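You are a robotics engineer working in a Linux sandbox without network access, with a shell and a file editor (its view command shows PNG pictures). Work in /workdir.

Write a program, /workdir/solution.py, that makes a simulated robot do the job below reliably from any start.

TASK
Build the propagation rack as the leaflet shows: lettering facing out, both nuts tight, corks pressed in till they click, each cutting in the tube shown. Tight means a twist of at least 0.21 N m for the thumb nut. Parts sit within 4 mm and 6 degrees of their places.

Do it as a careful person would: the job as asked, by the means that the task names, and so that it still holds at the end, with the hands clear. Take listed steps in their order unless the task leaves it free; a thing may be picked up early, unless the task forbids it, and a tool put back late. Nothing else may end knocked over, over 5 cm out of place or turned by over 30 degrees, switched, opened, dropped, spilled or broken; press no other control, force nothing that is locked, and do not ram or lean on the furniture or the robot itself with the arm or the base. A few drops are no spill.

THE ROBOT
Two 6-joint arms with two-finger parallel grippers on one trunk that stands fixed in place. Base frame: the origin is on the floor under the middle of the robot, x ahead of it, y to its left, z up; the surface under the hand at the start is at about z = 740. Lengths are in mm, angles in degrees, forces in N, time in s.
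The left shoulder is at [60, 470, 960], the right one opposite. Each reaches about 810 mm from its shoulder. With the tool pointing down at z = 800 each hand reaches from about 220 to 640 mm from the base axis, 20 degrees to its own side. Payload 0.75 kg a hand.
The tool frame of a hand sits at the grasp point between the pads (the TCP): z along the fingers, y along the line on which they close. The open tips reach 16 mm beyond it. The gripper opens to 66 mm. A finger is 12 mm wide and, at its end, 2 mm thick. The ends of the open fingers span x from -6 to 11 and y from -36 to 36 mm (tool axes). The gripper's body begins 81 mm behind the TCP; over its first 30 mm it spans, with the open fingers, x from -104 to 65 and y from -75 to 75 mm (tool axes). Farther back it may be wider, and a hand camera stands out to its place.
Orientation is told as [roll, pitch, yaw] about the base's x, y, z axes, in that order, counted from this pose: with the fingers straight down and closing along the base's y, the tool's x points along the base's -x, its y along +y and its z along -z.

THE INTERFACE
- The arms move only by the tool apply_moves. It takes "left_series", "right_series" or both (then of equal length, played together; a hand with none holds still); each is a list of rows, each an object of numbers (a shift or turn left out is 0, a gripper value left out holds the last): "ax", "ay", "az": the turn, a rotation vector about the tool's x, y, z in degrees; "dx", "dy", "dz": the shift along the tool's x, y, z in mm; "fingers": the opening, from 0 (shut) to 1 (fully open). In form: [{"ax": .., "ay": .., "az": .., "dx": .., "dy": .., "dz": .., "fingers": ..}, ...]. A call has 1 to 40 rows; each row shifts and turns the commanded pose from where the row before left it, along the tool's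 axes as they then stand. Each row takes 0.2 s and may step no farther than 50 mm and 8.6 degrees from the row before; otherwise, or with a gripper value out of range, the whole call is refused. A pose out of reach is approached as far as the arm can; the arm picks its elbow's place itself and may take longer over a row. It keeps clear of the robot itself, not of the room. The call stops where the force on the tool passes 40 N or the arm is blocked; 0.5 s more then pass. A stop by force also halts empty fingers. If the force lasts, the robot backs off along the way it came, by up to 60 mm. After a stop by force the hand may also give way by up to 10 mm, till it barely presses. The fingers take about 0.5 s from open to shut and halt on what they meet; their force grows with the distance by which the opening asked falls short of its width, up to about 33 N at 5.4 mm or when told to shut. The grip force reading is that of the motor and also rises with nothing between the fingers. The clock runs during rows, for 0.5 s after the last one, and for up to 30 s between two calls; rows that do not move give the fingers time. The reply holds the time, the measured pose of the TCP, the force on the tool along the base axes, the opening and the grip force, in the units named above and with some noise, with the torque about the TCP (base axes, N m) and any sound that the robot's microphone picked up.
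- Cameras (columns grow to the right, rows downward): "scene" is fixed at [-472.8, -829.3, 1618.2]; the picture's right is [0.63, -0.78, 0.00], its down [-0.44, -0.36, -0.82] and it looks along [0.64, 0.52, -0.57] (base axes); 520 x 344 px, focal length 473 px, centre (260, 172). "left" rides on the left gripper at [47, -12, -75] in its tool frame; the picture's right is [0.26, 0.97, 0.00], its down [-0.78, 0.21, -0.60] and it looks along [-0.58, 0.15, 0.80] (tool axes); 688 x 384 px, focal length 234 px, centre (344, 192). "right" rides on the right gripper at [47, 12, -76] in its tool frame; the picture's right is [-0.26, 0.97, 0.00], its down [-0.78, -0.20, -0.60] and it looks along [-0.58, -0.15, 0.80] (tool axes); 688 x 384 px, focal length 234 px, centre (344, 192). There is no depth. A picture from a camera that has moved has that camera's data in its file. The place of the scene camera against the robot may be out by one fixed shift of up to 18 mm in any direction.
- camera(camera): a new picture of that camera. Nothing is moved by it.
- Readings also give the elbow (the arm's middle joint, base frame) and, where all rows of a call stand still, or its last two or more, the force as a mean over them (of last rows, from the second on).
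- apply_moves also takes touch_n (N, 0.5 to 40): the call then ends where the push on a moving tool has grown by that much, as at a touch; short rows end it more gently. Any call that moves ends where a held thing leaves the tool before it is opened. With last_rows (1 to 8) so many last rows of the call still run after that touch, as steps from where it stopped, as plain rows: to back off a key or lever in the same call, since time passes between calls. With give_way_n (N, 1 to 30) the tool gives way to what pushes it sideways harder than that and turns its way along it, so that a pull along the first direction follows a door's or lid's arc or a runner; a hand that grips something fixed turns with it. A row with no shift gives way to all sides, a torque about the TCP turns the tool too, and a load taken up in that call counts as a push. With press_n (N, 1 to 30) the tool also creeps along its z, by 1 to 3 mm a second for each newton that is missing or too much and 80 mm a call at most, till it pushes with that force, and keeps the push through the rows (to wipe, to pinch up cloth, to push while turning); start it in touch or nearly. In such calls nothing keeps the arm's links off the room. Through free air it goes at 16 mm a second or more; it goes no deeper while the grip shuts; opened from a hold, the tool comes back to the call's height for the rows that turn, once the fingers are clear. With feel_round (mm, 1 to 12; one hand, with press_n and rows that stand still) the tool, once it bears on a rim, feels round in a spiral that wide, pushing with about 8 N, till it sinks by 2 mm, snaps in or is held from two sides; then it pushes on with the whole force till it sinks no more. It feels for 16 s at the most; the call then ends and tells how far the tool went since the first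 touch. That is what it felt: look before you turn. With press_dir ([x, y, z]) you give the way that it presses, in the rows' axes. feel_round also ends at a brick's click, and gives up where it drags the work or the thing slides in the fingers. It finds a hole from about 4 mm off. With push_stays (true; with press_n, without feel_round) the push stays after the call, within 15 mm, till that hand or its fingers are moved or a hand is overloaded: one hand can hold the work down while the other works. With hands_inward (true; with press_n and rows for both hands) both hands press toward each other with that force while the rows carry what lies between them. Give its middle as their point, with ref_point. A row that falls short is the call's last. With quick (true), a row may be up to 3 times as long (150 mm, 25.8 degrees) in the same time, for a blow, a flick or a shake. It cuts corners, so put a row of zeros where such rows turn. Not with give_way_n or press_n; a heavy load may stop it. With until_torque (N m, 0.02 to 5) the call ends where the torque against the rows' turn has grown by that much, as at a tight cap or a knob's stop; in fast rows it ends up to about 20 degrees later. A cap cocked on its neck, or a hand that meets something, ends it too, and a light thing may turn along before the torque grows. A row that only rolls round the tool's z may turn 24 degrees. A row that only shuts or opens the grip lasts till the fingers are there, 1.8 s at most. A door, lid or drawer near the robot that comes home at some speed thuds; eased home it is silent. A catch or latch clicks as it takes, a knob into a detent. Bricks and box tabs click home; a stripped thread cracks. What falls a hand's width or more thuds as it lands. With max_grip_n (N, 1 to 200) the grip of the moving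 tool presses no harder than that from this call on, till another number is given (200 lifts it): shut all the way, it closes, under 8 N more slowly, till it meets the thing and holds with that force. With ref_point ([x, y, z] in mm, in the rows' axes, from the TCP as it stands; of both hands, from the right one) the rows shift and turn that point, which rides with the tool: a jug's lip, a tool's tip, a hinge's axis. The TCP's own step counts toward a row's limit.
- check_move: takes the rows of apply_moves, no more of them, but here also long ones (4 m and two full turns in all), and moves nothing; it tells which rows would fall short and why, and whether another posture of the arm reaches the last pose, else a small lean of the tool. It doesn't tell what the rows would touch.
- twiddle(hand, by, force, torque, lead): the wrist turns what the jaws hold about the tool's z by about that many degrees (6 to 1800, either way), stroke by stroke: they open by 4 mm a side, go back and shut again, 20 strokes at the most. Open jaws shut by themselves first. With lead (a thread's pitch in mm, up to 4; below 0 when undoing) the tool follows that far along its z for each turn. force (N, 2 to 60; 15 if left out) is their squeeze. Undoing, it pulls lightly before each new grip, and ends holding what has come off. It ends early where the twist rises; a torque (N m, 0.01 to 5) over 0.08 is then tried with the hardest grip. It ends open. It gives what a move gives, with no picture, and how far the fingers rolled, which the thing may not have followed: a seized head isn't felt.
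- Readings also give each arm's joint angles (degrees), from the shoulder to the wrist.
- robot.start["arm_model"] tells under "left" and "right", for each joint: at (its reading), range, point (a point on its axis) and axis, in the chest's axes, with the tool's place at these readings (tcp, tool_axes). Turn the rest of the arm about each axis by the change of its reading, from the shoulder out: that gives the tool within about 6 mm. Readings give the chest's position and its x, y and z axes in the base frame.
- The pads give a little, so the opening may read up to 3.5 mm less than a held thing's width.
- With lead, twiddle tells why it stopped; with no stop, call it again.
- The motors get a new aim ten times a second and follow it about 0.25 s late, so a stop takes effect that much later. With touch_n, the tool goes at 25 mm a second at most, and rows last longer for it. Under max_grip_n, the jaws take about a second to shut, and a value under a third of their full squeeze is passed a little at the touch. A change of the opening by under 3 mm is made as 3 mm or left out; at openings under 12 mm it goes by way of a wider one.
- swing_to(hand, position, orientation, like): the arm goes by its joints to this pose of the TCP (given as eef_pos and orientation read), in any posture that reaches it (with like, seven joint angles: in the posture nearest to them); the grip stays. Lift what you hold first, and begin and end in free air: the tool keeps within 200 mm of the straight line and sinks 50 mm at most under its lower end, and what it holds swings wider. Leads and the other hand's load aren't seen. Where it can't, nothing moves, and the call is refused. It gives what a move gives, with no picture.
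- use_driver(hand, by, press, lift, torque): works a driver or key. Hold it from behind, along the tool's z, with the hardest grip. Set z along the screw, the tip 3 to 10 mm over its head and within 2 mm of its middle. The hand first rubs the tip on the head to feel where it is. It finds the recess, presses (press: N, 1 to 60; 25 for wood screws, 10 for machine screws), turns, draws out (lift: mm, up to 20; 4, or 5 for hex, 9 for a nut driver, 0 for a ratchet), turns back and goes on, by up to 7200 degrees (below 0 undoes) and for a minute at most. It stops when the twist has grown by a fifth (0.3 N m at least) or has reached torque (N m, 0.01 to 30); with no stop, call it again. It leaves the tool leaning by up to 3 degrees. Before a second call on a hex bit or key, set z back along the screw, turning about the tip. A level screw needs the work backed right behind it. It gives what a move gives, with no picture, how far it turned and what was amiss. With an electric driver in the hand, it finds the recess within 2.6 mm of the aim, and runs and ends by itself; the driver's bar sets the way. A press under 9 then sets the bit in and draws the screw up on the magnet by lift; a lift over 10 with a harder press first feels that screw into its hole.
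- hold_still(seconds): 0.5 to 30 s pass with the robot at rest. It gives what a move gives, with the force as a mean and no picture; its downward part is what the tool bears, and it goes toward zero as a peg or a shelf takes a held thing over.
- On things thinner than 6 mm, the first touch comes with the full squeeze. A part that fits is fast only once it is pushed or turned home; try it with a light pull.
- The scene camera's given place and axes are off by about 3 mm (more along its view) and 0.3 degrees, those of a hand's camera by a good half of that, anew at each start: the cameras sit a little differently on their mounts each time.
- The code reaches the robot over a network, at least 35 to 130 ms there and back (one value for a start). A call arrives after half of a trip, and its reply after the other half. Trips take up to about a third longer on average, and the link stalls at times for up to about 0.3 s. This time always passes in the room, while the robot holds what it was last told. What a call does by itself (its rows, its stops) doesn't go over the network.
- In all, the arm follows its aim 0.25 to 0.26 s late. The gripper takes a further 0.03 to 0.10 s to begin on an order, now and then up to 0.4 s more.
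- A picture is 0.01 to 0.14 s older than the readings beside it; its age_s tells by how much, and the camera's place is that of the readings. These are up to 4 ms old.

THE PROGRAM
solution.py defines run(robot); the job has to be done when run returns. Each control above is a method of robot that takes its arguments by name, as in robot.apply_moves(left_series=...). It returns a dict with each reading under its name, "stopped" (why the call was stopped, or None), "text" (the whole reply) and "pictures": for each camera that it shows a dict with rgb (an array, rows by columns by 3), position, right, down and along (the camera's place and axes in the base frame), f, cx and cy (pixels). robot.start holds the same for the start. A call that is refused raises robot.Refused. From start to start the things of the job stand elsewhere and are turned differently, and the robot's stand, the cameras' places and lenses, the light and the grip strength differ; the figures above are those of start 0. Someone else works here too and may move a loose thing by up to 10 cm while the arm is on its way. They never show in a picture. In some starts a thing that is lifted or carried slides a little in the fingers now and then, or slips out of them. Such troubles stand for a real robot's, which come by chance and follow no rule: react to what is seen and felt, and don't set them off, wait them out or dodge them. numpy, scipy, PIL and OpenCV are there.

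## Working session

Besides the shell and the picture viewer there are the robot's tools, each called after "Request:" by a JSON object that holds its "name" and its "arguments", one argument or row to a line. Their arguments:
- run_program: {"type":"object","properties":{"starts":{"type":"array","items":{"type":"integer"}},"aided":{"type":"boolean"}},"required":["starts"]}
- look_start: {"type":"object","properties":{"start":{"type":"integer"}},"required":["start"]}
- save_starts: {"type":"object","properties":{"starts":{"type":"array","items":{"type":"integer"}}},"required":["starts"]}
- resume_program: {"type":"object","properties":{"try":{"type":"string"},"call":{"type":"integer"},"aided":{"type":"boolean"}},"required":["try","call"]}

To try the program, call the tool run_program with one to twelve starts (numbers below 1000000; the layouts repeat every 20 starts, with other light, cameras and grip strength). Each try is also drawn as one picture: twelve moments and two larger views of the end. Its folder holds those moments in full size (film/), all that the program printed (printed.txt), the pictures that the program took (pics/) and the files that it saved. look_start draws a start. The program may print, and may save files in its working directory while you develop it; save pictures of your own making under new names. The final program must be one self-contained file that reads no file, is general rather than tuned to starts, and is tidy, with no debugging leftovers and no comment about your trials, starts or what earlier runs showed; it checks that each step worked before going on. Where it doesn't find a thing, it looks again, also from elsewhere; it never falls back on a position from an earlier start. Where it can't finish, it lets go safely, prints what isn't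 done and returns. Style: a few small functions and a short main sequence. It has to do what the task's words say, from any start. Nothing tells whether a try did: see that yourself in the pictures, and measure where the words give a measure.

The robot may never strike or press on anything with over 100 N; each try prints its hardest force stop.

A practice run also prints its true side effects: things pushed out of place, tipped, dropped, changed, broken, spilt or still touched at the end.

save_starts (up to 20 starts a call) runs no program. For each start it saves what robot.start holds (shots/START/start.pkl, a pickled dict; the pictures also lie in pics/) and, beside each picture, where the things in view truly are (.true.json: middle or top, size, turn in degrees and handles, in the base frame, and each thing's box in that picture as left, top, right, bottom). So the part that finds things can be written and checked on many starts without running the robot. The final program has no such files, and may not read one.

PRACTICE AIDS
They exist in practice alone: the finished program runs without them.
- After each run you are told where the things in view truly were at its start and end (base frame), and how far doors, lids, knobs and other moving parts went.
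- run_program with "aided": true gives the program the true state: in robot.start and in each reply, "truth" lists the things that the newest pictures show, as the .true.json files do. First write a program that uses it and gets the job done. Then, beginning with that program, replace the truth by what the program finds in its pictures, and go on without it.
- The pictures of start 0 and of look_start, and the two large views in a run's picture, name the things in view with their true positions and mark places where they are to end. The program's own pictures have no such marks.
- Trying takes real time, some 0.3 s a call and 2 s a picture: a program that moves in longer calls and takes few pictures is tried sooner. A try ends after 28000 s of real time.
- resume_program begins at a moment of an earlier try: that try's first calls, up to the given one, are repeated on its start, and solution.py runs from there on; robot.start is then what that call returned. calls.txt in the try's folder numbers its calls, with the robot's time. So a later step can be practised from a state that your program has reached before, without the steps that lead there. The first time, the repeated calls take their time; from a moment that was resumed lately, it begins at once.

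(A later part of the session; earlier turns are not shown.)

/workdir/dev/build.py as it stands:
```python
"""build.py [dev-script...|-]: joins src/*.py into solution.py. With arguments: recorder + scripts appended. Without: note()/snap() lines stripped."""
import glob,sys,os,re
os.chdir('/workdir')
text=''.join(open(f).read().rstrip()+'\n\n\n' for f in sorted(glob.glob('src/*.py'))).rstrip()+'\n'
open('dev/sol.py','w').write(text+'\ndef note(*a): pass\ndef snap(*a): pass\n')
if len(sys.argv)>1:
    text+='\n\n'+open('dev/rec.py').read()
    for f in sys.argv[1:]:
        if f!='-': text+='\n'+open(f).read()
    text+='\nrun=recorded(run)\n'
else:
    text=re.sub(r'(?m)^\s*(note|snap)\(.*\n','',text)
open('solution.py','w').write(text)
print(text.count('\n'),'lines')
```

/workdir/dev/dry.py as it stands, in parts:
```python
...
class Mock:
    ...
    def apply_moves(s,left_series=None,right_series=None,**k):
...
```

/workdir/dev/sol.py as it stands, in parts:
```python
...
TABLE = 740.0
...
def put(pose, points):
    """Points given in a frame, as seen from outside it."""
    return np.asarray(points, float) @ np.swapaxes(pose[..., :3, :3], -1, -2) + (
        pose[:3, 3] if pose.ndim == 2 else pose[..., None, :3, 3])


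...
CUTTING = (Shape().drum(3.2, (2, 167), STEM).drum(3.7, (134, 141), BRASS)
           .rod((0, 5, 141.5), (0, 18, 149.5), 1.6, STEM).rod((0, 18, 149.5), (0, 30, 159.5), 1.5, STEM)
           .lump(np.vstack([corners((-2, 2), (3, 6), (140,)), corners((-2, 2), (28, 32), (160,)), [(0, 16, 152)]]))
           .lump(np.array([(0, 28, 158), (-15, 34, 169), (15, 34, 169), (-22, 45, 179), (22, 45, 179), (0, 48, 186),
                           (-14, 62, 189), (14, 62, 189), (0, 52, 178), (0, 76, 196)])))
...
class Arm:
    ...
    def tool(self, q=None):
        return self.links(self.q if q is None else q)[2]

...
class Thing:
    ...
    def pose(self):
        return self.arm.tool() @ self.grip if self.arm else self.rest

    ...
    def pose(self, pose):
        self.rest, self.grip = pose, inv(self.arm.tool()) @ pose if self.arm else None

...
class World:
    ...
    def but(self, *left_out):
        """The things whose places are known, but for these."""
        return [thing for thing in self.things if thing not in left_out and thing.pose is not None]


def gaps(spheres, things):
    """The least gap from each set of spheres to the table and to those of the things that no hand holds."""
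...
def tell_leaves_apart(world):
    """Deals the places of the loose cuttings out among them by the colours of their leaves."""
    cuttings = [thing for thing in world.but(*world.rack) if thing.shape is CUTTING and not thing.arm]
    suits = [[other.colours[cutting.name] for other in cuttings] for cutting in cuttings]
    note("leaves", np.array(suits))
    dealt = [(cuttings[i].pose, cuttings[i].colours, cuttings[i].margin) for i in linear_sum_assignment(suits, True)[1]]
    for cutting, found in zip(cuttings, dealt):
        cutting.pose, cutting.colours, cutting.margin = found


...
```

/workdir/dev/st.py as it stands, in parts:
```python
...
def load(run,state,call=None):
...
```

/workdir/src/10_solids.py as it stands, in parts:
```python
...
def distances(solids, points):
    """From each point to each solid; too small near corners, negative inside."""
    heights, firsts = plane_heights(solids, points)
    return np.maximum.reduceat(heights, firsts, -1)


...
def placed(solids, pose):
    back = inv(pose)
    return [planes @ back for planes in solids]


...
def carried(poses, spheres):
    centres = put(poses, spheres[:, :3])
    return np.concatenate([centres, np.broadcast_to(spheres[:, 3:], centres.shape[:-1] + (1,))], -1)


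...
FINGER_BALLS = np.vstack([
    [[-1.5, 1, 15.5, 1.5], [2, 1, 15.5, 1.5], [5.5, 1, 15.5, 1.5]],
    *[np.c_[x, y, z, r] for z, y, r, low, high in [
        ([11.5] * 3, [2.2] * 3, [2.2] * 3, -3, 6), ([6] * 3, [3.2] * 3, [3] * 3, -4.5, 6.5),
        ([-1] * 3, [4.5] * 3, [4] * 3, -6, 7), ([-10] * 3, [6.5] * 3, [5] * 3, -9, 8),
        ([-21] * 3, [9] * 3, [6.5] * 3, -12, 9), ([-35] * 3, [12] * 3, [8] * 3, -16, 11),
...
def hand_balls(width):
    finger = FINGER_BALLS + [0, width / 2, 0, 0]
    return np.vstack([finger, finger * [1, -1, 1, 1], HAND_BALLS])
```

```bash
cd /workdir; cat src/20_arm.py; cat src/15_shapes.py | sed -n 1,118p; cat dev/st.py
```

```text
# ---------------------------------------------------------------- the arms

UPPER_ARM, FOREARM, HAND_LENGTH = np.array([59.55, 0, 300]), 300.0, 199.7
JOINT_LOW = np.array([-170, -95, 30, -168, 10, -170])     # the elbow and the wrist stay bent
JOINT_HIGH = np.array([170, 68, 165, 168, 122, 170])
JOINT_SPARE = np.array([4.5, 2, 7, 6.5, 3.5, 4.5])     # from there to the joints' very ends
UPPER_BALLS = np.vstack([balls((0, 0, 0, 70), (0, 0, 300, 42), 6), [[60, 0, 300, 42]]])
FORE_BALLS = balls((0, 0, 60, 34), (0, 0, 270, 38), 6)
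OPENING, CAMERA_PLACE = 66.0, (47.2, -12.5, -75.4)     # the left camera; the right one mirrors it


def link_poses(q):
    """Upper arm, forearm and tool, seen from the shoulder."""
    upper = spin(2, q[..., 0]) @ spin(1, q[..., 1])
    fore = upper @ shift(*UPPER_ARM) @ spin(1, q[..., 2])
    wrist = fore @ shift(z=FOREARM) @ spin(2, q[..., 3]) @ spin(1, q[..., 4])
    return upper, fore, wrist @ shift(z=HAND_LENGTH) @ spin(2, q[..., 5])


def joint_angles(tool):
    """The joints that give this tool pose, seen from the shoulder; NaN if it is too far."""
    wrist = tool[..., :3, 3] - HAND_LENGTH * tool[..., :3, 2]
    upper, crank = norm(UPPER_ARM), np.arctan2(UPPER_ARM[0], UPPER_ARM[2])
    cos = ((wrist ** 2).sum(-1) - upper ** 2 - FOREARM ** 2) / (2 * upper * FOREARM)
    bend = np.arccos(np.where(abs(cos) <= 1, cos, np.nan))
    shoulder = (np.arctan2(norm(wrist[..., :2], axis=-1), wrist[..., 2]) - crank
                - np.arctan2(FOREARM * np.sin(bend), upper + FOREARM * cos))
    waist, shoulder, elbow = heading(wrist), np.degrees(shoulder), np.degrees(bend + crank)
    rest = spin(1, -shoulder - elbow) @ spin(2, -waist) @ tool
    return np.stack([waist, shoulder, elbow, heading(rest[..., :3, 2]), tilt(rest),
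                     heading(rest[..., 2, :2] * [-1, 1])], -1)


def lead(q, way):
    """How far the joints' aims must lead, against gravity and friction, when they turn that way."""
    reach = norm(put(link_poses(q)[1], [0, 0, FOREARM])[:2]) / 600
    fore, roll, bend = np.radians([q[1] + q[2], q[3], q[4]])
    sag = [0, -1.51 * reach, -.47, .6 * np.sin(fore) * np.sin(bend) * np.sin(roll),
           -.31 * (np.cos(fore) * np.sin(bend) + np.sin(fore) * np.cos(bend) * np.cos(roll)), 0]
    return sag + np.tanh(way / 0.25) * [.26, .87 * reach, .32, .08, .08, .2]


class Arm:
    """One arm.  Joint angles are as read; poses are true ones, by the calibration in `errors`."""

    def __init__(self, robot, side):
        self.robot, self.side = robot, side
        self.shoulder = shift(*robot.start["chest position"]) @ shift(*robot.start["arm_model"][side]["point"][1])
        self.errors = np.zeros((3, 6))    # of the shoulder's pose, the joints and the camera's pose
        self.read(robot.start)
        self.aim = self.read_pose
        picture = robot.start["pictures"][side]
        self.mount = inv(self.read_pose) @ frame(picture["position"], picture["along"], picture["right"])
        self.mount[:3, 3] = np.multiply(CAMERA_PLACE, [1, np.sign(self.shoulder[1, 3]), 1])
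        self.other = self.held = None
        self.clicks = 0

    def read(self, reply):
        turn = Rotation.from_euler("xyz", reply[self.side + "_orientation"], degrees=True).as_rotvec(degrees=True)
        self.read_pose = nudge(np.r_[reply[self.side + "_eef_pos"], turn]) @ spin(1, 180)
        self.q, self.posture = joint_angles(inv(self.shoulder) @ self.read_pose), reply[self.side + "_joint angles"]
        self.width, self.squeeze = reply[self.side + "_gripper_width"], reply[self.side + "_gripper_force"]
        self.force = np.array(reply[self.side + "_contact_force"])

    def order(self, control, **options):
        """Calls one of the robot's controls and keeps both arms' readings up to date."""
        reply = getattr(self.robot, control)(**options)
        self.read(reply)
        self.other.read(reply)
        self.clicks += any(sound in str(reply.get("heard")) for sound in ("snap", "click"))
        return reply

    def links(self, q):
        return [self.shoulder @ nudge(self.errors[0]) @ link for link in link_poses(q + self.errors[1])]

    def tool(self, q=None):
        return self.links(self.q if q is None else q)[2]

    def camera(self, q):
        return self.tool(q) @ self.mount @ nudge(self.errors[2])

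    def solve(self, tool, slack=0):
        """The joints for these tool poses; NaN where they are out of range."""
        q = joint_angles(inv(self.shoulder @ nudge(self.errors[0])) @ tool) - self.errors[1]
        return np.where(((q > JOINT_LOW - slack) & (q < JOINT_HIGH + slack)).all(-1, keepdims=True), q, np.nan)

    def reach(self, tool):
        q = self.solve(tool, 8)
        if np.isnan(q).any():
            raise Trouble("the %s arm cannot reach there" % self.side)
        return q

    def body(self, q, width=None, load=True):
        """The spheres that stand for the arm and what it holds."""
        upper, fore, tool = self.links(q)
        parts = [(upper, UPPER_BALLS), (fore, FORE_BALLS), (tool, hand_balls(self.width if width is None else width))]
        if self.held and load:
            parts.append((tool @ self.held.grip, self.held.shape.balls()))
        return np.concatenate([carried(pose, spheres) for pose, spheres in parts], -2)

    def rows_along(self, path):
        """The rows that lead the aim through these postures; a step that is too long for one row is split."""
        rows = []
        for goal in self.shoulder @ link_poses(np.array(path))[2]:
            whole = step_between(self.aim, goal)
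            for parts in range(int(max(norm(whole[:3]) / 49, norm(whole[3:]) / 8.5)) + 1, 0, -1):
                step = step_between(self.aim, goal) / parts
                rows.append(dict(zip(("dx", "dy", "dz", "ax", "ay", "az"), step.tolist())))
                self.aim = self.aim @ nudge(step)
        return rows

    def ease_to(self, aim):
        start = joint_angles(inv(self.shoulder) @ self.aim)
        self.move(self.rows_along(np.linspace(start, aim, int(abs(aim - start).max() * 1.3) + 4)[1:]) + [{}])

    def send(self, rows, **options):
        """Plays the rows; gives the last reply.  A row that falls short counts as a stop."""
        for first in range(0, len(rows), 40):
            reply = self.order("apply_moves", **{self.side + "_series": rows[first:first + 40]}, **options)
            reply["stopped"] = reply["stopped"] or next((reply[key] for key in reply if "out of reach" in key), None)
            if reply["stopped"]:
                self.aim = self.read_pose
                break
        return reply

    def move(self, rows):
        reply = self.send(rows)
        if reply["stopped"]:
            raise Trouble("the %s arm was stopped: %s" % (self.side, reply["stopped"]))
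        return reply

    def settle(self, goal):
        """Makes a small move with an aim that is given outright, since rows let the aim drift."""
        aim = goal + lead(goal, goal - self.q)
        pose = self.shoulder @ link_poses(aim)[2]
        angles = Rotation.from_matrix((pose @ spin(1, 180))[:3, :3]).as_euler("xyz", degrees=True)
        try:
            reply = self.order("swing_to", hand=self.side, position=pose[:3, 3].tolist(), orientation=angles.tolist(),
                               like=list(self.posture))
        except self.robot.Refused:
            return self.ease_to(aim)
        self.aim = self.read_pose if reply["stopped"] else pose

    def travel(self, *goals, pace=1.0):
        """Goes straight by the joints from goal to goal, starting and ending gently."""
        rows = []
        for before, goal in zip((self.q,) + goals, goals):
            start, end = joint_angles(inv(self.shoulder) @ self.aim), goal + lead(goal, goal - before)
            for count in itertools.count(2):
                share = np.linspace(0, 1, count + 1)
                path = start + np.outer((share + (1 - np.cos(np.pi * share)) / 2) / 2, end - start)
                poses = link_poses(path)[2]
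                steps = inv(poses[:-1]) @ poses[1:]
                turns = Rotation.from_matrix(steps[:, :3, :3]).magnitude()
                if norm(steps[:, :3, 3], axis=1).max() < 48 * pace and np.degrees(turns.max()) < 8.3 * pace:
                    break
            rows += self.rows_along(path[1:]) + [{}]
        self.move(rows + [{}])

    def glide(self, goal, stride=6.0):
        """Moves the tool along a straight line, as far as the arm can follow it."""
        step = step_between(self.tool(), goal)
        count = int(max(norm(step[:3]) / stride, norm(step[3:]) / 4)) + 1
        tools = self.tool() @ np.array([nudge(step * share) for share in np.linspace(0, 1, count + 1)[1:]])
        path = self.solve(tools, JOINT_SPARE)
        path = path[np.logical_and.accumulate(np.isfinite(path[:, 0]))]
        if len(path):
            aims = [q + lead(q, (q - before) * count) for before, q in zip([self.q, *path], path)]
            self.move(self.rows_along(aims) + [{}])

    def open_to(self, width):
        self.send([{"fingers": min(width / OPENING, 1.0)}, {}])

    def shut(self, force):
        self.send([{"fingers": 0.0}, {}, {}], max_grip_n=force)


class Approach:
    """Brings a tool to its goal along a line, step by step.  The large joints never turn back, since
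    their friction would throw the tool aside: the wrist brings a point of the tool back to the line."""

    def __init__(self, arm, goal, line, point=(0, 0, 0), breadth=15.0):
        self.arm, self.goal, self.line, self.point, self.breadth = arm, goal, line, point, breadth
        self.fix = np.zeros(6)      # a step about the wrist that makes up for what has been seen to go amiss
        arm.settle(arm.reach(shift(*-self.left() * line) @ goal))
        note("    settled", self.left(), step_between(shift(*-self.left() * line) @ goal, arm.tool()))

    def left(self):
        return (put(self.goal, self.point) - put(self.arm.tool(), self.point)) @ self.line

    def aim_for(self, tool, source):
        """The joints' aims that bring the tool to this pose, coming along the line from near the source."""
        wrist = shift(*put(tool, [0, 0, -HAND_LENGTH]))
        fix = wrist @ nudge(self.fix) @ inv(wrist)
        q, back = self.arm.reach(fix @ tool), step_between(fix @ tool, shift(*-12 * self.line) @ fix @ source)
        return q + lead(q, 10 * (q - self.arm.reach(fix @ tool @ nudge(back / 10))))

    def step(self, left, gain=0.5, in_touch=False, wander=0.0):
        """Goes to this distance from the goal and learns from where the tool ends."""
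        arm, line, tool = self.arm, self.line, shift(*-left * self.line) @ self.goal
        arm.ease_to(self.aim_for(tool, tool))
        miss = put(arm.tool(), self.point) - put(tool, self.point)
        twist = np.radians(tool[:3, :3] @ step_between(tool, arm.tool())[3:]) @ line
        across, lever = np.eye(3) - np.outer(line, line), tool[:3, :3] @ np.add(self.point, [0, 0, HAND_LENGTH])
        effect = np.vstack([across @ np.cross(np.eye(3), lever).T, self.breadth * line, 30 * across])
        wanted = np.r_[RANDOM.normal(0, wander, 4) - np.r_[across @ miss, self.breadth * twist], 0, 0, 0]
        turn = np.linalg.lstsq(effect, wanted, rcond=None)[0]
        sunk = (np.cross(turn, lever) + miss * (not in_touch)) @ line
        self.fix += gain * np.r_[-sunk * line, np.degrees(turn)]
        note("    stop", left, miss, np.degrees(twist))

    def push(self, force, until=lambda: False):
        """Leans on what the tool touches, harder and harder up to this force, and eases off again."""
        arm, start = self.arm, self.left()
        touch = self.aim_for(*[shift(*-start * self.line) @ self.goal] * 2)
        for depth in np.arange(4, 4 * force, 3.5):
            self.step(start - depth, 0.6, True)
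            note("   push", depth, arm.force, self.left())
            if until() or -arm.force @ self.line > force or norm(arm.force) > 36 or self.left() < start - 8:
                break
        arm.ease_to(touch)

    def through(self, *stops):
        """Goes from stop to stop, unless something is in the way; tells whether it got there."""
        for left in stops:
            self.step(left)
            if self.left() > left + 8:
                return False
        return True
# ---------------------------------------------------------------- models of the things

class Shape:
    """A rigid model: convex solids, and points along its edges to be looked for in pictures."""

    def __init__(self):
        self.solids, self.rods = [], []
        self.edges = np.zeros((0, 4, 3))    # point, step to the next one, normals of its faces (one at a hole)
        self.tones = np.zeros(0, int)
        self.skin = np.zeros((0, 3))

    def edge(self, points, steps, normals, others, tone):
        self.edges = np.vstack([self.edges, np.stack(np.broadcast_arrays(points, steps, normals, others), 1)])
        self.tones = np.r_[self.tones, [tone] * len(points)]

    def line(self, start, end, normal, other, tone):
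        count = int(np.sqrt(norm(end - start)) * 1.4 + 0.31)
        step = (end - start) / count
        self.edge(start + np.outer(np.arange(count) + 0.5, step), step, normal, other, tone)

    def block(self, xs, ys, zs, tone):
        self.solids.append(hull(corners(xs, ys, zs)))
        grid = [np.linspace(low, high, int((high - low) / 12) + 2) for low, high in (xs, ys, zs)]
        self.skin = np.vstack([self.skin, corners(*grid)])
        limits, axes = np.array([xs, ys, zs], float), np.eye(3)
        for axis, a, b in itertools.product(range(3), (0, 1), (0, 1)):
            i, j = (axis + 1) % 3, (axis + 2) % 3
            ends = limits[i, a] * axes[i] + limits[j, b] * axes[j] + np.outer(limits[axis], axes[axis])
            self.line(*ends, (2 * a - 1) * axes[i], (2 * b - 1) * axes[j], tone)
        return self

    def circle(self, radius, z, x, y, face, side, tone):
        count = int(radius * 0.8 + 10.13)
        out = ring(1, 0, count)
        self.edge(ring(radius, z, count, x, y), np.cross(Z, out) * radius * 2 * np.pi / count,
                  face * Z, out * side, tone)

    def rod(self, start, end, radius, tone):
        """The two sides of something round, which shift with the viewpoint."""
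        self.rods.append((frame(start, np.subtract(end, start)), norm(np.subtract(end, start)), radius, tone))
        return self

    def drum(self, radius, zs, tone):
        self.solids.append(hull(np.vstack([ring(radius, z) for z in zs])))
        levels = np.linspace(*zs, int((zs[1] - zs[0]) / 8) + 2)
        self.skin = np.vstack([self.skin] + [ring(radius, z, 8) for z in levels])
        self.rod(zs[0] * Z, zs[1] * Z, radius, tone)
        for z, face in zip(zs, (-1, 1)):
            self.circle(radius, z, 0, 0, face, 1, tone)
        return self

    def lump(self, points):
        """A solid without edges to look for."""
        self.solids.append(hull(points))
        self.skin = np.vstack([self.skin, points])
        return self

    def bores(self, radius, z, xs=(0,), y=0, face=1):
        for x in xs:
            self.circle(radius, z, x, y, face, 0, self.tones[0])
        return self

    def recess(self, length, width, z, xs=(0,), y=0):
        for x in xs:
            rim = corners((x - length / 2, x + length / 2), (y - width / 2, y + width / 2), (z,))[[0, 2, 3, 1, 0]]
            for start, end in zip(rim, rim[1:]):
                self.line(start, end, Z, 0 * Z, self.tones[0])
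        return self

    def balls(self):
        return np.c_[self.skin, np.zeros(len(self.skin))]

    def outline(self, eye):
        """The edges that face the eye: points, steps, the way out (0 if there is none), tones."""
        points, steps, first, second = np.swapaxes(self.edges, 0, 1)
        sight = unit(eye - points)
        facing = np.stack([(first * sight).sum(1), (second * sight).sum(1)])
        shown = facing.max(0) > 0.08
        out = np.where(second.any(1)[:, None], (first + second) * (facing.min(0) < 0)[:, None], np.cross(Z, steps))
        parts = [(points[shown], steps[shown], out[shown], self.tones[shown])]
        for pose, length, radius, tone in self.rods:
            count, aside = int(np.sqrt(length) * 1.4 + 0.31), put(inv(pose), eye)[:2]
            for side in (-1, 1) if norm(aside) > 1.2 * radius else ():
                out = (pose @ spin(2, heading(aside) + side * np.degrees(np.arccos(radius / norm(aside)))))[:3, 0]
                step = np.tile(pose[:3, 2] * length / count, (count, 1))
                parts.append((pose[:3, 3] + radius * out + step.cumsum(0) - step / 2, step,
                              np.tile(out, (count, 1)), np.full(count, tone)))
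        return [np.concatenate(column) for column in zip(*parts)]


GREY, PINE, WALNUT, BRASS, CORK, STEM, BLACK, GLASS, SHADE, GREEN, PINK, WHITE, PURPLE = range(13)
SOCKETS, STUDS, SLOTS = (-90, -30, 30, 90), (-145, 145), (-84, -28, 28, 84)

# The base's origin is in its top face, with x along it and y toward its back; the trays stand alike.
BASE = (Shape().block((-170, 170), (-50, 50), (-25.5, 0), GREY).bores(13.2, 0, SOCKETS, 12)
        .recess(16.7, 28.6, 0, STUDS, 12).recess(81.4, 6, 0, y=-36))
RAIL = (Shape().block((-164.8, 164.8), (-21.9, 21.9), (0.9, 11.9), WALNUT)
        .bores(13.6, 12, SOCKETS).bores(3.85, 12, STUDS))
PLATE = Shape().block((-39.7, 39.7), (-2.4, 2.4), (0, 42), BLACK)
UPRIGHT = (Shape().block((-7.9, 7.9), (-21.7, 21.7), (0, 60), WALNUT)
           .block((-7.8, 7.8), (-13.7, 13.7), (-15, 0), WALNUT).drum(2.85, (60, 81.8), BRASS))
NUT = Shape().drum(14.8, (7, 16), BRASS).drum(7.5, (0, 7), BRASS).bores(2.9, 16).bores(2.9, 0, face=-1)
STOPPER = Shape().drum(14.9, (0.3, 12), CORK).drum(9.2, (-10, 0.3), CORK).bores(7.3, 12).bores(4, -10, face=-1)
TUBE = Shape().drum(12.4, (0, 110), GLASS)
CUTTING = (Shape().drum(3.2, (2, 167), STEM).drum(3.7, (134, 141), BRASS)
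           .rod((0, 5, 141.5), (0, 18, 149.5), 1.6, STEM).rod((0, 18, 149.5), (0, 30, 159.5), 1.5, STEM)
           .lump(np.vstack([corners((-2, 2), (3, 6), (140,)), corners((-2, 2), (28, 32), (160,)), [(0, 16, 152)]]))
           .lump(np.array([(0, 28, 158), (-15, 34, 169), (15, 34, 169), (-22, 45, 179), (22, 45, 179), (0, 48, 186),
                           (-14, 62, 189), (14, 62, 189), (0, 52, 178), (0, 76, 196)])))
STALK = np.linspace((0, 9, 143.3), (0, 28, 157.3), 6)     # of the leaf, which stands off toward y
LEAF = np.array([(0, 36, 172), (-9, 42, 180), (9, 42, 180), (0, 48, 184), (-8, 55, 189), (8, 55, 189), (0, 62, 191)])
PARTS_TRAY = (Shape().block((-110, 110), (-110, 110), (0, 8.7), PINE).block((-100, 100), (55, 105), (8.7, 24.7), PINE)
              .block((-50, 50), (-90, -70), (8.7, 21.7), PINE))
PLANT_TRAY = (Shape().block((-115, 115), (-100, 100), (0, 8.3), PINE).block((-110, 110), (-80, -40), (8.3, 43.3), PINE)
              .block((-110, 110), (8, 32), (8.3, 63.3), PINE).bores(13.5, 43.3, SLOTS, -60).bores(4.5, 63.3, SLOTS, 20))
LEAFLET = Shape().lump(corners((-225, 225), (0, 330), (-4, 1)))     # x along its foot, z out of its face
PLATFORM = Shape().lump(corners((-260, 186), (-620, 620), (600, 838)))
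FAR_SIDE = Shape().lump(corners((660, 1100), (-900, 900), (600, 840)))     # of the table, where other things may lie
import sys,pickle,glob,numpy as np,copy
sys.path.insert(0,'/workdir/dev'); import sol; from sol import *
np.set_printoptions(precision=1,suppress=True,linewidth=200)
SHAPES={k:v for k,v in vars(sol).items() if isinstance(v,Shape)}
class R: pass
def load(run,state,call=None):
    L=pickle.load(open('/workdir/runs/%s/rec.pkl'%run,'rb')); r=R(); r.start=pickle.load(open('/workdir/shots/0/start.pkl','rb'))
    r.start.update({k:v for k,v in L[0][2].items() if k!='pictures'})
    W=World(r); S=pickle.load(open('/workdir/runs/%s/state_%d.pkl'%(run,state),'rb')); W.things=T=[]
    for a,v in zip(W.arms,S['arms']): a.errors,a.cast,a.mount,a.aim,_,a.shoulder=v
    for n,sh,rest,side,grip,width,margin,colours in S['things']:
        t=W.add(n,SHAPES[sh],rest); t.grip,t.width,t.margin,t.colours=grip,width,margin,colours
    W.rack=[T[i] for i in S['rack']]
    if call is not None:
        while not(isinstance(L[call][2],dict) and 'left_orientation' in L[call][2]): call-=1
        for a in W.arms: a.read(L[call][2])
    return W,[Seat(T[p],T[b],[T[h] for h in hs],o,e) for p,b,hs,o,e in S['seats']],L
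```

```bash
cd /workdir; grep -n "STEP green" -A 16 runs/045_start611/out.txt | cut -c1-200; grep -n "take green" -A 14 runs/045_start611/out.txt | cut -c1-200; grep -n "def hand_balls" -B12 -A14 src/10_solids.py; ls runs/045_start611/pics | tail -12; sed -n 1728,1740p runs/045_start611/calls.txt | cut -c1-200
```

```text
1637:STEP green cutting state 18 call 1721 t 3289
1638-  rake 1.73 inf
1639-  plan green cutting 6.6 inf
1640-  together 
1641-     green cutting [ 1.39  0.98 -0.4   0.08 -0.33 -0.08] [0.44]
1642-take green cutting right lean 18.69 width 6.4
1643-    settled 50.12 [-0.67 -0.68  0.    0.07 -0.3  -0.16]
1644-    stop 32 [ 0.47 -0.18  0.11] -0.37
1645-    stop 20 [1.93 1.72 0.49] -0.0
1646-    stop 10 [-0.79  0.65  0.21] -0.11
1647-    stop 4 [0.25 1.26 1.58] -0.26
1648-    stop 0 [1.16 1.87 3.77] 0.22
1649-  shut [ 2.21  0.59 -0.79 -0.33  0.13  0.44] 5.6
1650-  together 
1651-     base [ 0.79  1.19  0.41  0.01 -0.04 -0.09]
1652-     rail [ 0.25  0.17  0.26  0.06  0.12 -0.01]
1653-     cork [ 0.16 -0.14 -0.24 -0.06 -0.04 -0.  ]
1642:take green cutting right lean 18.69 width 6.4
1643-    settled 50.12 [-0.67 -0.68  0.    0.07 -0.3  -0.16]
1644-    stop 32 [ 0.47 -0.18  0.11] -0.37
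1645-    stop 20 [1.93 1.72 0.49] -0.0
1646-    stop 10 [-0.79  0.65  0.21] -0.11
1647-    stop 4 [0.25 1.26 1.58] -0.26
1648-    stop 0 [1.16 1.87 3.77] 0.22
1649-  shut [ 2.21  0.59 -0.79 -0.33  0.13  0.44] 5.6
1650-  together 
1651-     base [ 0.79  1.19  0.41  0.01 -0.04 -0.09]
1652-     rail [ 0.25  0.17  0.26  0.06  0.12 -0.01]
1653-     cork [ 0.16 -0.14 -0.24 -0.06 -0.04 -0.  ]
1654-     green cutting [ 1.62  1.47 -0.27 -0.11 -0.24 -0.2 ]
1655-     shot [-0.98  1.06 -0.12  0.02 -0.04 -0.04]
1656-     shot [-0.38  0.38  0.45 -0.01  0.12  0.01] [0.33 0.39 0.37 0.32]
75-HAND_BALLS = np.vstack([
76-    balls((-10, -62, -95, 16), (-10, 62, -95, 16), 7), balls((10, -62, -95, 16), (10, 62, -95, 16), 7),
77-    np.c_[corners((-96,), (-11, 11), (-110,)), [15] * 2], np.c_[corners((-76,), (-11, 11), (-122,)), [15] * 2],
78-    [[-102, 0, -122, 18], [-48, 0, -130, 18], [51, -12, -79, 15], [51, 12, -79, 15]],
79-    balls((0, 0, -130, 33), (0, 0, -205, 38), 3)])
80-
81-
82-def hand_solids(width):
83-    finger = placed(FINGER_SOLIDS, shift(y=width / 2))
84-    return finger + [planes * [1, -1, 1, 1] for planes in finger] + HAND_SOLIDS
85-
86-
87:def hand_balls(width):
88-    finger = FINGER_BALLS + [0, width / 2, 0, 0]
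89-    return np.vstack([finger, finger * [1, -1, 1, 1], HAND_BALLS])
90-
91-
843_right.json
843_right.png
861_right.json
861_right.png
878_right.json
878_right.png
896_right.json
896_right.png
929_right.json
929_right.png
963_right.json
963_right.png
1728 3311.6 s hold_still
1729 3311.7 s camera
1730 3312.8 s swing_to
1731 3316.2 s apply_moves
1732 3319.1 s apply_moves
1733 3321.8 s apply_moves
1734 3324.3 s apply_moves
1735 3326.4 s apply_moves
1736 3329.4 s apply_moves
1737 3332.7 s apply_moves
1738 3344.1 s apply_moves
1739 3348.2 s apply_moves
1740 3349.3 s hold_still
```

```bash
cd /workdir; cat > /tmp/t1.py <<'EOF'
from st import *
W,seats,L=load('045_start611',18,1735)
c=seats[0].part; arm=W.arms[1]
print(c.name,c.pose.round(2)); print('stem ends',put(c.pose,[[0,0,2],[0,0,137],[0,0,167],[0,30,159.5],[0,48,184]]))
for call in (1733,1734,1735,1736):
    W,seats,L=load('045_start611',18,call); arm=W.arms[1]
    T=arm.tool(); print(call,'tcp',T[:3,3],'in cutting',(inv(c.pose)@T)[:3,3],'z',(inv(c.pose)@T)[:3,2].round(2),'y',(inv(c.pose)@T)[:3,1].round(2),arm.width, arm.force)
    b=carried(T,hand_balls(arm.width)); n=len(FINGER_BALLS)
    print('  lowest',(b[:,2]-b[:,3]).min(), 'gap to own',(distances(placed(CUTTING.solids,c.pose),b[:,:3]).min(1)-b[:,3]).min(), 'to others',gaps(b,W.but(c)))
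    for t in W.but(c):
        g=(distances(placed(t.shape.solids,t.pose),b[:,:3]).min(1)-b[:,3])
        if g.min()<15: print('     ',t.name,g.min().round(1),g.argmin())
print(TABLE); print(FINGER_BALLS)
EOF
cd dev; PYTHONPATH=.:$PYTHONPATH python3 /tmp/t1.py; cd ..; ls runs/045_start611/pics | grep "^172[0-9]"; sed -n 60,75p src/10_solids.py
```

```text
green cutting [[   0.4    0.6   -0.7  407.2]
 [  -0.3   -0.6   -0.7 -271.2]
 [  -0.9    0.5   -0.1  757.7]
 [   0.     0.     0.     1. ]]
stem ends [[ 405.8 -272.6  757.5]
 [ 313.5 -370.7  747.7]
 [ 293.  -392.5  745.5]
 [ 316.6 -405.9  760.3]
 [ 311.  -435.   767.1]]
1733 tcp [ 292.9 -381.7  769.2] in cutting [-23.8   4.4 157.5] z [ 1.  -0.2  0. ] y [0.2 1.  0. ] 22.0 [-4.  -1.   4.8]
  lowest 749.1454284324373 gap to own 1.3924247402776473 to others 2.7164721013091224
      platform 10.6 66
      green cutting 1.4 15
1734 tcp [ 295.6 -382.1  764.9] in cutting [-18.8   4.2 156.3] z [ 1.  -0.2  0. ] y [ 0.2  1.  -0. ] 22.0 [-9.2 -1.  10.1]
  lowest 744.8183268969558 gap to own -0.0794614091678909 to others -0.07946140916794775
      platform 6.1 66
      green cutting -0.1 2
1735 tcp [ 297.6 -382.2  763.3] in cutting [-16.6   4.8 155.1] z [ 1.  -0.2 -0. ] y [0.2 1.  0. ] 21.7 [-16.2  -0.9  26.4]
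  lowest 743.2193999353641 gap to own -1.5953949614597605 to others -1.5953949614598173
      platform 3.3 66
      green cutting -1.6 2
1736 tcp [ 298.1 -382.7  760.6] in cutting [-13.9   4.2 155.3] z [ 1.  -0.2  0. ] y [0.2 1.  0. ] 5.6 [-7.9 -0.4 13.5]
  lowest 743.1045984359386 gap to own -2.315095649302293 to others -2.3150956493023274
      platform 1.1 66
      green cutting -2.3 28
740.0
[[ -1.5   1.   15.5   1.5]
 [  2.    1.   15.5   1.5]
 [  5.5   1.   15.5   1.5]
 [ -3.    2.2  11.5   2.2]
 [  1.5   2.2  11.5   2.2]
 [  6.    2.2  11.5   2.2]
 [ -4.5   3.2   6.    3. ]
 [  1.    3.2   6.    3. ]
 [  6.5   3.2   6.    3. ]
 [ -6.    4.5  -1.    4. ]
 [  0.5   4.5  -1.    4. ]
 [  7.    4.5  -1.    4. ]
 [ -9.    6.5 -10.    5. ]
 [ -0.5   6.5 -10.    5. ]
 [  8.    6.5 -10.    5. ]
 [-12.    9.  -21.    6.5]
 [ -1.5   9.  -21.    6.5]
 [  9.    9.  -21.    6.5]
 [-16.   12.  -35.    8. ]
 [ -2.5  12.  -35.    8. ]
 [ 11.   12.  -35.    8. ]
 [-21.   16.  -52.   11. ]
 [ -1.5  16.  -52.   11. ]
 [ 18.   16.  -52.   11. ]
 [-12.   17.  -71.   14. ]
 [ 10.   17.  -71.   14. ]]
1721_right.json
1721_right.png
1724_right.json
1724_right.png
1728_right.json
1728_right.png
FINGER_SOLIDS = [
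    hull(np.vstack([corners((-3, 7), (0, 2), (17,)), corners((19,), (6, 21), (-40,)),
                    corners((-31,), (9, 24), (-55,)), corners((20,), (8, 24), (-60,))])),
    hull(np.vstack([ring(9, y, 8, 19.5, -51.5) for y in (7, 25)])[:, [0, 2, 1]]),
    hull(corners((-24, 21), (9, 24), (-81, -58)))]
HAND_SOLIDS = [hull(corners((-22, 22), (-75, 75), (-106, -83))), hull(corners((-25, 30), (-24, 24), (-200, -106))),
               hull(corners((-112, -62), (-22, 22), (-136, -96)))]
FINGER_BALLS = np.vstack([
    [[-1.5, 1, 15.5, 1.5], [2, 1, 15.5, 1.5], [5.5, 1, 15.5, 1.5]],
    *[np.c_[x, y, z, r] for z, y, r, low, high in [
        ([11.5] * 3, [2.2] * 3, [2.2] * 3, -3, 6), ([6] * 3, [3.2] * 3, [3] * 3, -4.5, 6.5),
        ([-1] * 3, [4.5] * 3, [4] * 3, -6, 7), ([-10] * 3, [6.5] * 3, [5] * 3, -9, 8),
        ([-21] * 3, [9] * 3, [6.5] * 3, -12, 9), ([-35] * 3, [12] * 3, [8] * 3, -16, 11),
        ([-52] * 3, [16] * 3, [11] * 3, -21, 18)] for x in [np.linspace(low, high, 3)]],
    balls((-12, 17, -71, 14), (10, 17, -71, 14), 2)])
HAND_BALLS = np.vstack([
```

```bash
cd /workdir; cat dev/rec.py; ls dev; cat dev/r_*.py 2>/dev/null | head -60
```

```text
import pickle,time as _time,traceback,os,sys
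np.set_printoptions(precision=2,suppress=True,linewidth=190)
cv2.setNumThreads(1)
def say(*a):
    with open('out.txt','a') as f: print(*a,file=f)
class Recorder:
    def __init__(s,robot):
        s._r=robot; s.start=robot.start; s.Refused=robot.Refused; s.log=[('start',{},s.slim(robot.start))]; s.calls=0
    def slim(s,r):
        return {k:({c:{a:b for a,b in p.items() if a!='rgb'} for c,p in v.items()} if k=='pictures' else v) for k,v in r.items()}
    def __getattr__(s,name):
        f=getattr(s._r,name)
        def call(**k):
            s.calls+=1
            try: r=f(**k)
            except s.Refused as e:
                s.log.append((name,k,str(e))); say('REFUSED',name,str(e)[:300]); raise
            s.log.append((name,k,s.slim(r))); return r
        return call
def recorded(run):
    def outer(robot):
        global REC
        REC=Recorder(robot); t=_time.process_time()
        try: run(REC)
        except BaseException:
            say(traceback.format_exc()); print(traceback.format_exc()[-600:])
        finally:
            say('cpu',round(_time.process_time()-t,1),'calls',REC.calls); pickle.dump(REC.log,open('rec.pkl','wb'))
    return outer
def overlay(shot,things,at,mm,px=330):
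    r=min(mm*shot.f/norm(at-shot.eye)*1.2,340); s=px/2/r; x,y=shot.pixels(at)
    M=np.array([[s,0,px/2-s*x],[0,s,px/2-s*y]]); im=cv2.warpAffine(shot.rgb[:,:,::-1].copy(),M,(px,px),flags=cv2.INTER_CUBIC)
    im=(255*(im/max(np.percentile(im,99),1)).clip(0,1)**.65).astype('u1')
    for t in things:
        p=t.pose_in(shot); c=edge_clues(t.shape,p,p,shot,in_sight([o for o in things if o is not t],shot,t.shape),3)
        if c:
            for u,a in zip(c[4],c[5]):
                u=M@np.r_[u,1]; a=a[::-1]*[1,-1]*2
                if abs(u).max()<999: cv2.line(im,tuple(((u-a)*16).astype(int)),tuple(((u+a)*16).astype(int)),(255,255,0) if t.arm else (255,0,255),1,cv2.LINE_AA,4)
    return im[::-1,::-1]
SNAPS=[0]
def snap(tag,shots,things,at,mm=40):
    SNAPS[0]+=1; os.makedirs('snap',exist_ok=True)
    cv2.imwrite('snap/%03d_%s.png'%(SNAPS[0],tag.replace(' ','_')),np.hstack([overlay(s,things,at,mm) for s in shots]))
import re
def txt(r): return '| '+' '.join(l for l in r['text'].split('\n') if not re.match(r'(left|right|chest|time)',l))[:330]+' t%.0f'%r['time']+''.join(' F%s'%np.array(r[k]) for k in r if 'mean force' in k)
def note(*a): say(*[np.round(x,2) if isinstance(x,(float,np.floating)) else txt(x) if isinstance(x,dict) else x for x in a])
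SHAPES={k:v for k,v in globals().items() if isinstance(v,Shape)}
def keep(W,todo):
    name={v:k for k,v in SHAPES.items()}; I=W.things.index; tag=19-len(todo); t=[r['time'] for n,k,r in REC.log if isinstance(r,dict) and 'time' in r][-1]
    pickle.dump(dict(things=[(t.name,name[t.shape],t.rest,t.arm and t.arm.side,t.grip,t.width,t.margin,t.colours) for t in W.things],rack=[I(t) for t in W.rack],
        seats=[(I(s.part),I(s.base),[I(h) for h in s.hosts],s.offset,s.entries) for s in todo],
        arms=[(a.errors,a.cast,a.mount,a.aim,True,a.shoulder) for a in W.arms]),open('state_%s.pkl'%tag,'wb'))
    return 'state %d call %d t %.0f'%(tag,REC.calls+CALL0[0],t)
CALL0=[0]
def restore(robot,blob):
    import base64
    S=pickle.loads(base64.b64decode(blob)); robot.start=dict(robot.start); robot.start.setdefault('pictures',{})
    for s in('left','right'): robot.start['pictures'].setdefault(s,dict(position=[0,0,0],along=[0,0,1],right=[1,0,0]))
    robot.start.setdefault('arm_model',{s:{'point':[0,[0,0,0]]} for s in('left','right')})
    W=World(robot); W.things=T=[]
    for a,v in zip(W.arms,S['arms']): a.errors,a.cast,a.mount,a.aim,a.sure_of_aim,a.shoulder=v; a.read(robot.start)
    for n,sh,rest,side,grip,width,margin,colours in S['things']:
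        t=W.add(n,SHAPES[sh],rest); t.grip,t.width,t.margin,t.colours=grip,width,margin,colours
        if side: t.arm=W.arms[side=='right']; t.arm.held=t
    W.rack=[T[i] for i in S['rack']]
    return W,[Seat(T[p],T[b],[T[h] for h in hs],o,e) for p,b,hs,o,e in S['seats']]
__pycache__
ba.py
blob.py
boxfit.py
build.py
dry.py
e1.py
e2.py
e3.py
errfit.py
errfit2.py
fing.py
fing2.py
fl.py
geo0.py
kin0.py
lib0.py
o.sh
off.py
plot.py
rec.py
replay.py
res.sh
sheet.py
sol.py
st.py
sub.py
t_14.py
t_14b.py
t_a.py
t_aside.py
t_b.py
t_b9.py
t_c.py
t_c5.py
t_cal.py
t_cal2.py
t_chk.py
t_cloth.py
t_col.py
t_col2.py
t_d.py
t_dims.py
t_f4.py
t_find.py
t_flex.py
t_g14.py
t_j.py
t_j2.py
t_j3.py
t_j4.py
t_j5.py
t_joint.py
t_lag.py
t_lag2.py
t_lag3.py
t_lag4.py
t_lag5.py
t_leaf.py
t_leafpic.py
t_let.py
t_line.py
t_ly.py
t_ly2.py
t_meet.py
t_meet2.py
t_nut.py
t_plan.py
t_plan2.py
t_plat.py
t_r2.py
t_reach.py
t_rec.py
t_route.py
t_short.py
t_side.py
t_stalk.py
t_table.py
t_tmp.py
t_tone.py
t_tray.py
t_unused.py
t_v.py
tr.sh
vs.py
x_1.py
x_2.py
x_blob.py
x_drift.py
x_exp.py
x_fine.py
x_meet.py
x_nut.py
x_res.py
x_survey.py
x_t.py
```

```bash
cd /workdir; cat dev/res.sh dev/blob.py dev/x_res.py; cat > dev/x_rep.py <<'EOF'
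def run(robot):
    print(robot.start['text'][:300])
EOF
python3 dev/build.py dev/x_rep.py
```

```text
#!/bin/bash
# res.sh RUN STATE [STEPS]: builds a resume from that state; prints the call number
cd /workdir; R=$(ls -d runs/$1*); C=$(grep -a "^STEP.* state $2 call" $R/out.txt | sed 's/.* call \([0-9]*\).*/\1/')
python3 dev/blob.py $R/state_$2.pkl; echo "CALL=$C; STEPS=${3:-99}" >> dev/x_blob.py; python3 dev/build.py dev/x_blob.py dev/x_res.py; echo $R call $C
"""blob.py state.pkl -> dev/x_blob.py"""
import sys,base64
open('/workdir/dev/x_blob.py','w').write('BLOB=%r\n'%base64.b64encode(open(sys.argv[1],'rb').read()))
def run(robot):
    CALL0[0]=CALL; W,todo=restore(robot,BLOB)
    for _ in range(STEPS):
        if todo:
            seat=next_seat(W,todo); note("STEP",seat.part.name,keep(W,todo)); build(W,seat); todo.remove(seat)
    clear_hands(W)
2236 lines
```

Request:
{"name": "resume_program", "arguments": {
  "try": "045_start611",
  "call": 1734
}}

```text
start 611: the program ran to its end; ended at 3324 s after 0 calls; force stops 0; side effects: pr green is still touched; picture: runs/046_start611/film.png
truly, at the start (base frame, mm): rack base middle [521.0, -65.0, 753.0], turned 92.0 degrees; rack rail middle [369.0, -79.0, 746.0], turned -94.0 degrees; name plate middle [385.0, 255.0, 770.0], turned -90.0 degrees; rack upright middle [545.0, 305.0, 798.0], turned -90.0 degrees; rack upright middle [545.0, 205.0, 798.0], turned -90.0 degrees; rooting tube middle [411.0, -328.0, 804.0], turned -91.0 degrees; green cutting middle [357.0, -367.0, 765.0], turned -35.0 degrees; rooting tube middle [410.0, -384.0, 804.0], turned -91.0 degrees; pink cutting middle [530.0, -330.0, 845.0], turned -91.0 degrees; rooting tube middle [409.0, -440.0,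 804.0], turned -91.0 degrees; white cutting middle [528.0, -498.0, 845.0], turned -91.0 degrees; rooting tube middle [409.0, -496.0, 804.0], turned -91.0 degrees; purple cutting middle [530.0, -386.0, 845.0], turned -91.0 degrees; thumb nut middle [482.0, 267.0, 757.0], turned 91.0 degrees; thumb nut middle [488.0, 210.0, 757.0], turned -90.0 degrees; bored cork middle [435.0, 336.0, 760.0], turned -90.0 degrees
truly, at the end (base frame, mm): rack base middle [521.0, -65.0, 753.0], turned 92.0 degrees; rack rail middle [510.0, -65.0, 833.0], turned -88.0 degrees; name plate middle [557.0, -63.0, 772.0], turned 92.0 degrees; rack upright middle [505.0, 80.0, 800.0], turned -89.0 degrees; rack upright middle [514.0, -210.0, 800.0], turned -90.0 degrees; rooting tube middle [507.0, 25.0, 806.0], turned 40.0 degrees; green cutting middle [359.0, -368.0, 763.0], turned -35.0 degrees; rooting tube middle [508.0, -34.0, 806.0], turned 14.0 degrees; pink cutting middle [474.0, -88.0, 851.0], turned 80.0 degrees; rooting tube middle [510.0, -95.0, 806.0], turned 60.0 degrees; white cutting middle [475.0, -19.0, 851.0], turned 65.0 degrees; rooting tube middle [513.0, -155.0, 806.0], turned -133.0 degrees; purple cutting middle [470.0, 28.0, 851.0], turned 84.0 degrees; thumb nut middle [505.0, 80.0, 847.0], turned 44.0 degrees; thumb nut middle [514.0, -210.0, 847.0], turned -147.0 degrees; bored cork middle [506.0, 25.0, 862.0], turned 152.0 degrees
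time: 3324.3
left_eef_pos: [271.8, 428.9, 1067.7]
left_orientation: [-0.4, 0.9, -0.6]
left_contact_force: [1.5, 0.1, 0.5]
left_torque: [0.02, -0.02, 0.04]
left_gripper_width: 66.1
left_gripper_force: 0.1
left_joint angles: [10.5, -26.6, 0.0, 114.2, 0.6, 93.3, 9.8]
left_elbow: [-19.9, 485.1, 1255.0]
```

```bash
cd /workdir; python3 - <<'EOF'
import pickle
L=pickle.load(open('runs/045_start611/rec.pkl','rb'))
open('dev/x_rep.py','w').write('def run(robot):\n    r=robot.apply_moves(**%r)\n    print(r["right_contact_force"], r["text"][-200:])\n'%L[1735][1])
EOF
python3 dev/build.py dev/x_rep.py
```

```text
2237 lines
```

Request:
{"name": "resume_program", "arguments": {
  "try": "045_start611",
  "call": 1734
}}

```text
start 611: the program ran to its end; ended at 3326 s after 1 calls; force stops 0; side effects: pr green broken; pr green is still touched; picture: runs/047_start611/film.png
truly, at the start (base frame, mm): rack base middle [521.0, -65.0, 753.0], turned 92.0 degrees; rack rail middle [369.0, -79.0, 746.0], turned -94.0 degrees; name plate middle [385.0, 255.0, 770.0], turned -90.0 degrees; rack upright middle [545.0, 305.0, 798.0], turned -90.0 degrees; rack upright middle [545.0, 205.0, 798.0], turned -90.0 degrees; rooting tube middle [411.0, -328.0, 804.0], turned -91.0 degrees; green cutting middle [357.0, -367.0, 765.0], turned -35.0 degrees; rooting tube middle [410.0, -384.0, 804.0], turned -91.0 degrees; pink cutting middle [530.0, -330.0, 845.0], turned -91.0 degrees; rooting tube middle [409.0, -440.0, 804.0], turned -91.0 degrees; white cutting middle [528.0, -498.0, 845.0], turned -91.0 degrees; rooting tube middle [409.0, -496.0, 804.0], turned -91.0 degrees; purple cutting middle [530.0, -386.0, 845.0], turned -91.0 degrees; thumb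 nut middle [482.0, 267.0, 757.0], turned 91.0 degrees; thumb nut middle [488.0, 210.0, 757.0], turned -90.0 degrees; bored cork middle [435.0, 336.0, 760.0], turned -90.0 degrees
truly, at the end (base frame, mm): rack base middle [521.0, -65.0, 753.0], turned 92.0 degrees; rack rail middle [510.0, -65.0, 833.0], turned -88.0 degrees; rack upright middle [505.0, 80.0, 800.0], turned -89.0 degrees; rack upright middle [514.0, -210.0, 800.0], turned -90.0 degrees; rooting tube middle [507.0, 25.0, 806.0], turned 40.0 degrees; green cutting middle [361.0, -369.0, 761.0], turned -34.0 degrees; rooting tube middle [508.0, -34.0, 806.0], turned 14.0 degrees; pink cutting middle [474.0, -88.0, 851.0], turned 80.0 degrees; rooting tube middle [510.0, -95.0, 806.0], turned 60.0 degrees; white cutting middle [475.0, -19.0, 851.0], turned 65.0 degrees; rooting tube middle [513.0, -155.0, 806.0], turned -133.0 degrees; purple cutting middle [470.0, 28.0, 851.0], turned 84.0 degrees; thumb nut middle [505.0, 80.0, 847.0], turned 44.0 degrees; thumb nut middle [514.0, -210.0, 847.0], turned -147.0 degrees; bored cork middle [506.0, 25.0, 862.0], turned 152.0 degrees; bored cork middle [508.0, -34.0, 862.0], turned -11.0 degrees
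[-17.0, -0.7, 27.6]  [169.9, -393.0, 1234.9]
right joints allow a turn about the tool's z of: [10.0, -40.0]
chest position: [-0.8, 0.3, 960.0]
chest axes: [[1.0, 0.0, 0.0007], [0.0, 1.0, -0.0004], [-0.0007, 0.0004, 1.0]]
```

```bash
cd /workdir; python3 - <<'EOF'
import pickle
L=pickle.load(open('runs/045_start611/rec.pkl','rb'))
rows=[{k:v*0.55 for k,v in r.items()} for r in L[1735][1]['right_series']]
open('dev/x_rep.py','w').write('def run(robot):\n    r=robot.apply_moves(right_series=%r)\n    print(r["right_contact_force"], r["right_eef_pos"])\n'%rows)
EOF
python3 dev/build.py dev/x_rep.py
```

```text
2237 lines
```

Request:
{"name": "resume_program", "arguments": {
  "try": "045_start611",
  "call": 1734
}}

```text
start 611: the program ran to its end; ended at 3326 s after 1 calls; force stops 0; side effects: pr green is still touched; picture: runs/048_start611/film.png
truly, at the start (base frame, mm): rack base middle [521.0, -65.0, 753.0], turned 92.0 degrees; rack rail middle [369.0, -79.0, 746.0], turned -94.0 degrees; name plate middle [385.0, 255.0, 770.0], turned -90.0 degrees; rack upright middle [545.0, 305.0, 798.0], turned -90.0 degrees; rack upright middle [545.0, 205.0, 798.0], turned -90.0 degrees; rooting tube middle [411.0, -328.0, 804.0], turned -91.0 degrees; green cutting middle [357.0, -367.0, 765.0], turned -35.0 degrees; rooting tube middle [410.0, -384.0, 804.0], turned -91.0 degrees; pink cutting middle [530.0, -330.0, 845.0], turned -91.0 degrees; rooting tube middle [409.0, -440.0, 804.0], turned -91.0 degrees; white cutting middle [528.0, -498.0, 845.0], turned -91.0 degrees; rooting tube middle [409.0, -496.0, 804.0], turned -91.0 degrees; purple cutting middle [530.0, -386.0, 845.0], turned -91.0 degrees; thumb nut middle [482.0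, 267.0, 757.0], turned 91.0 degrees; thumb nut middle [488.0, 210.0, 757.0], turned -90.0 degrees; bored cork middle [435.0, 336.0, 760.0], turned -90.0 degrees
truly, at the end (base frame, mm): rack base middle [521.0, -65.0, 753.0], turned 92.0 degrees; rack rail middle [510.0, -65.0, 833.0], turned -88.0 degrees; rack upright middle [505.0, 80.0, 800.0], turned -89.0 degrees; rack upright middle [514.0, -210.0, 800.0], turned -90.0 degrees; rooting tube middle [507.0, 25.0, 806.0], turned 40.0 degrees; green cutting middle [360.0, -369.0, 762.0], turned -35.0 degrees; rooting tube middle [508.0, -34.0, 806.0], turned 14.0 degrees; pink cutting middle [474.0, -88.0, 851.0], turned 80.0 degrees; rooting tube middle [510.0, -95.0, 806.0], turned 60.0 degrees; white cutting middle [475.0, -19.0, 851.0], turned 65.0 degrees; rooting tube middle [513.0, -155.0, 806.0], turned -133.0 degrees; purple cutting middle [470.0, 28.0, 851.0], turned 84.0 degrees; thumb nut middle [505.0, 80.0, 847.0], turned 44.0 degrees; thumb nut middle [514.0, -210.0, 847.0], turned -147.0 degrees; bored cork middle [506.0, 25.0, 862.0], turned 152.0 degrees; bored cork middle [508.0, -34.0, 862.0], turned -11.0 degrees
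[-13.9, -0.6, 21.5] [301.9, -382.3, 761.7]
```

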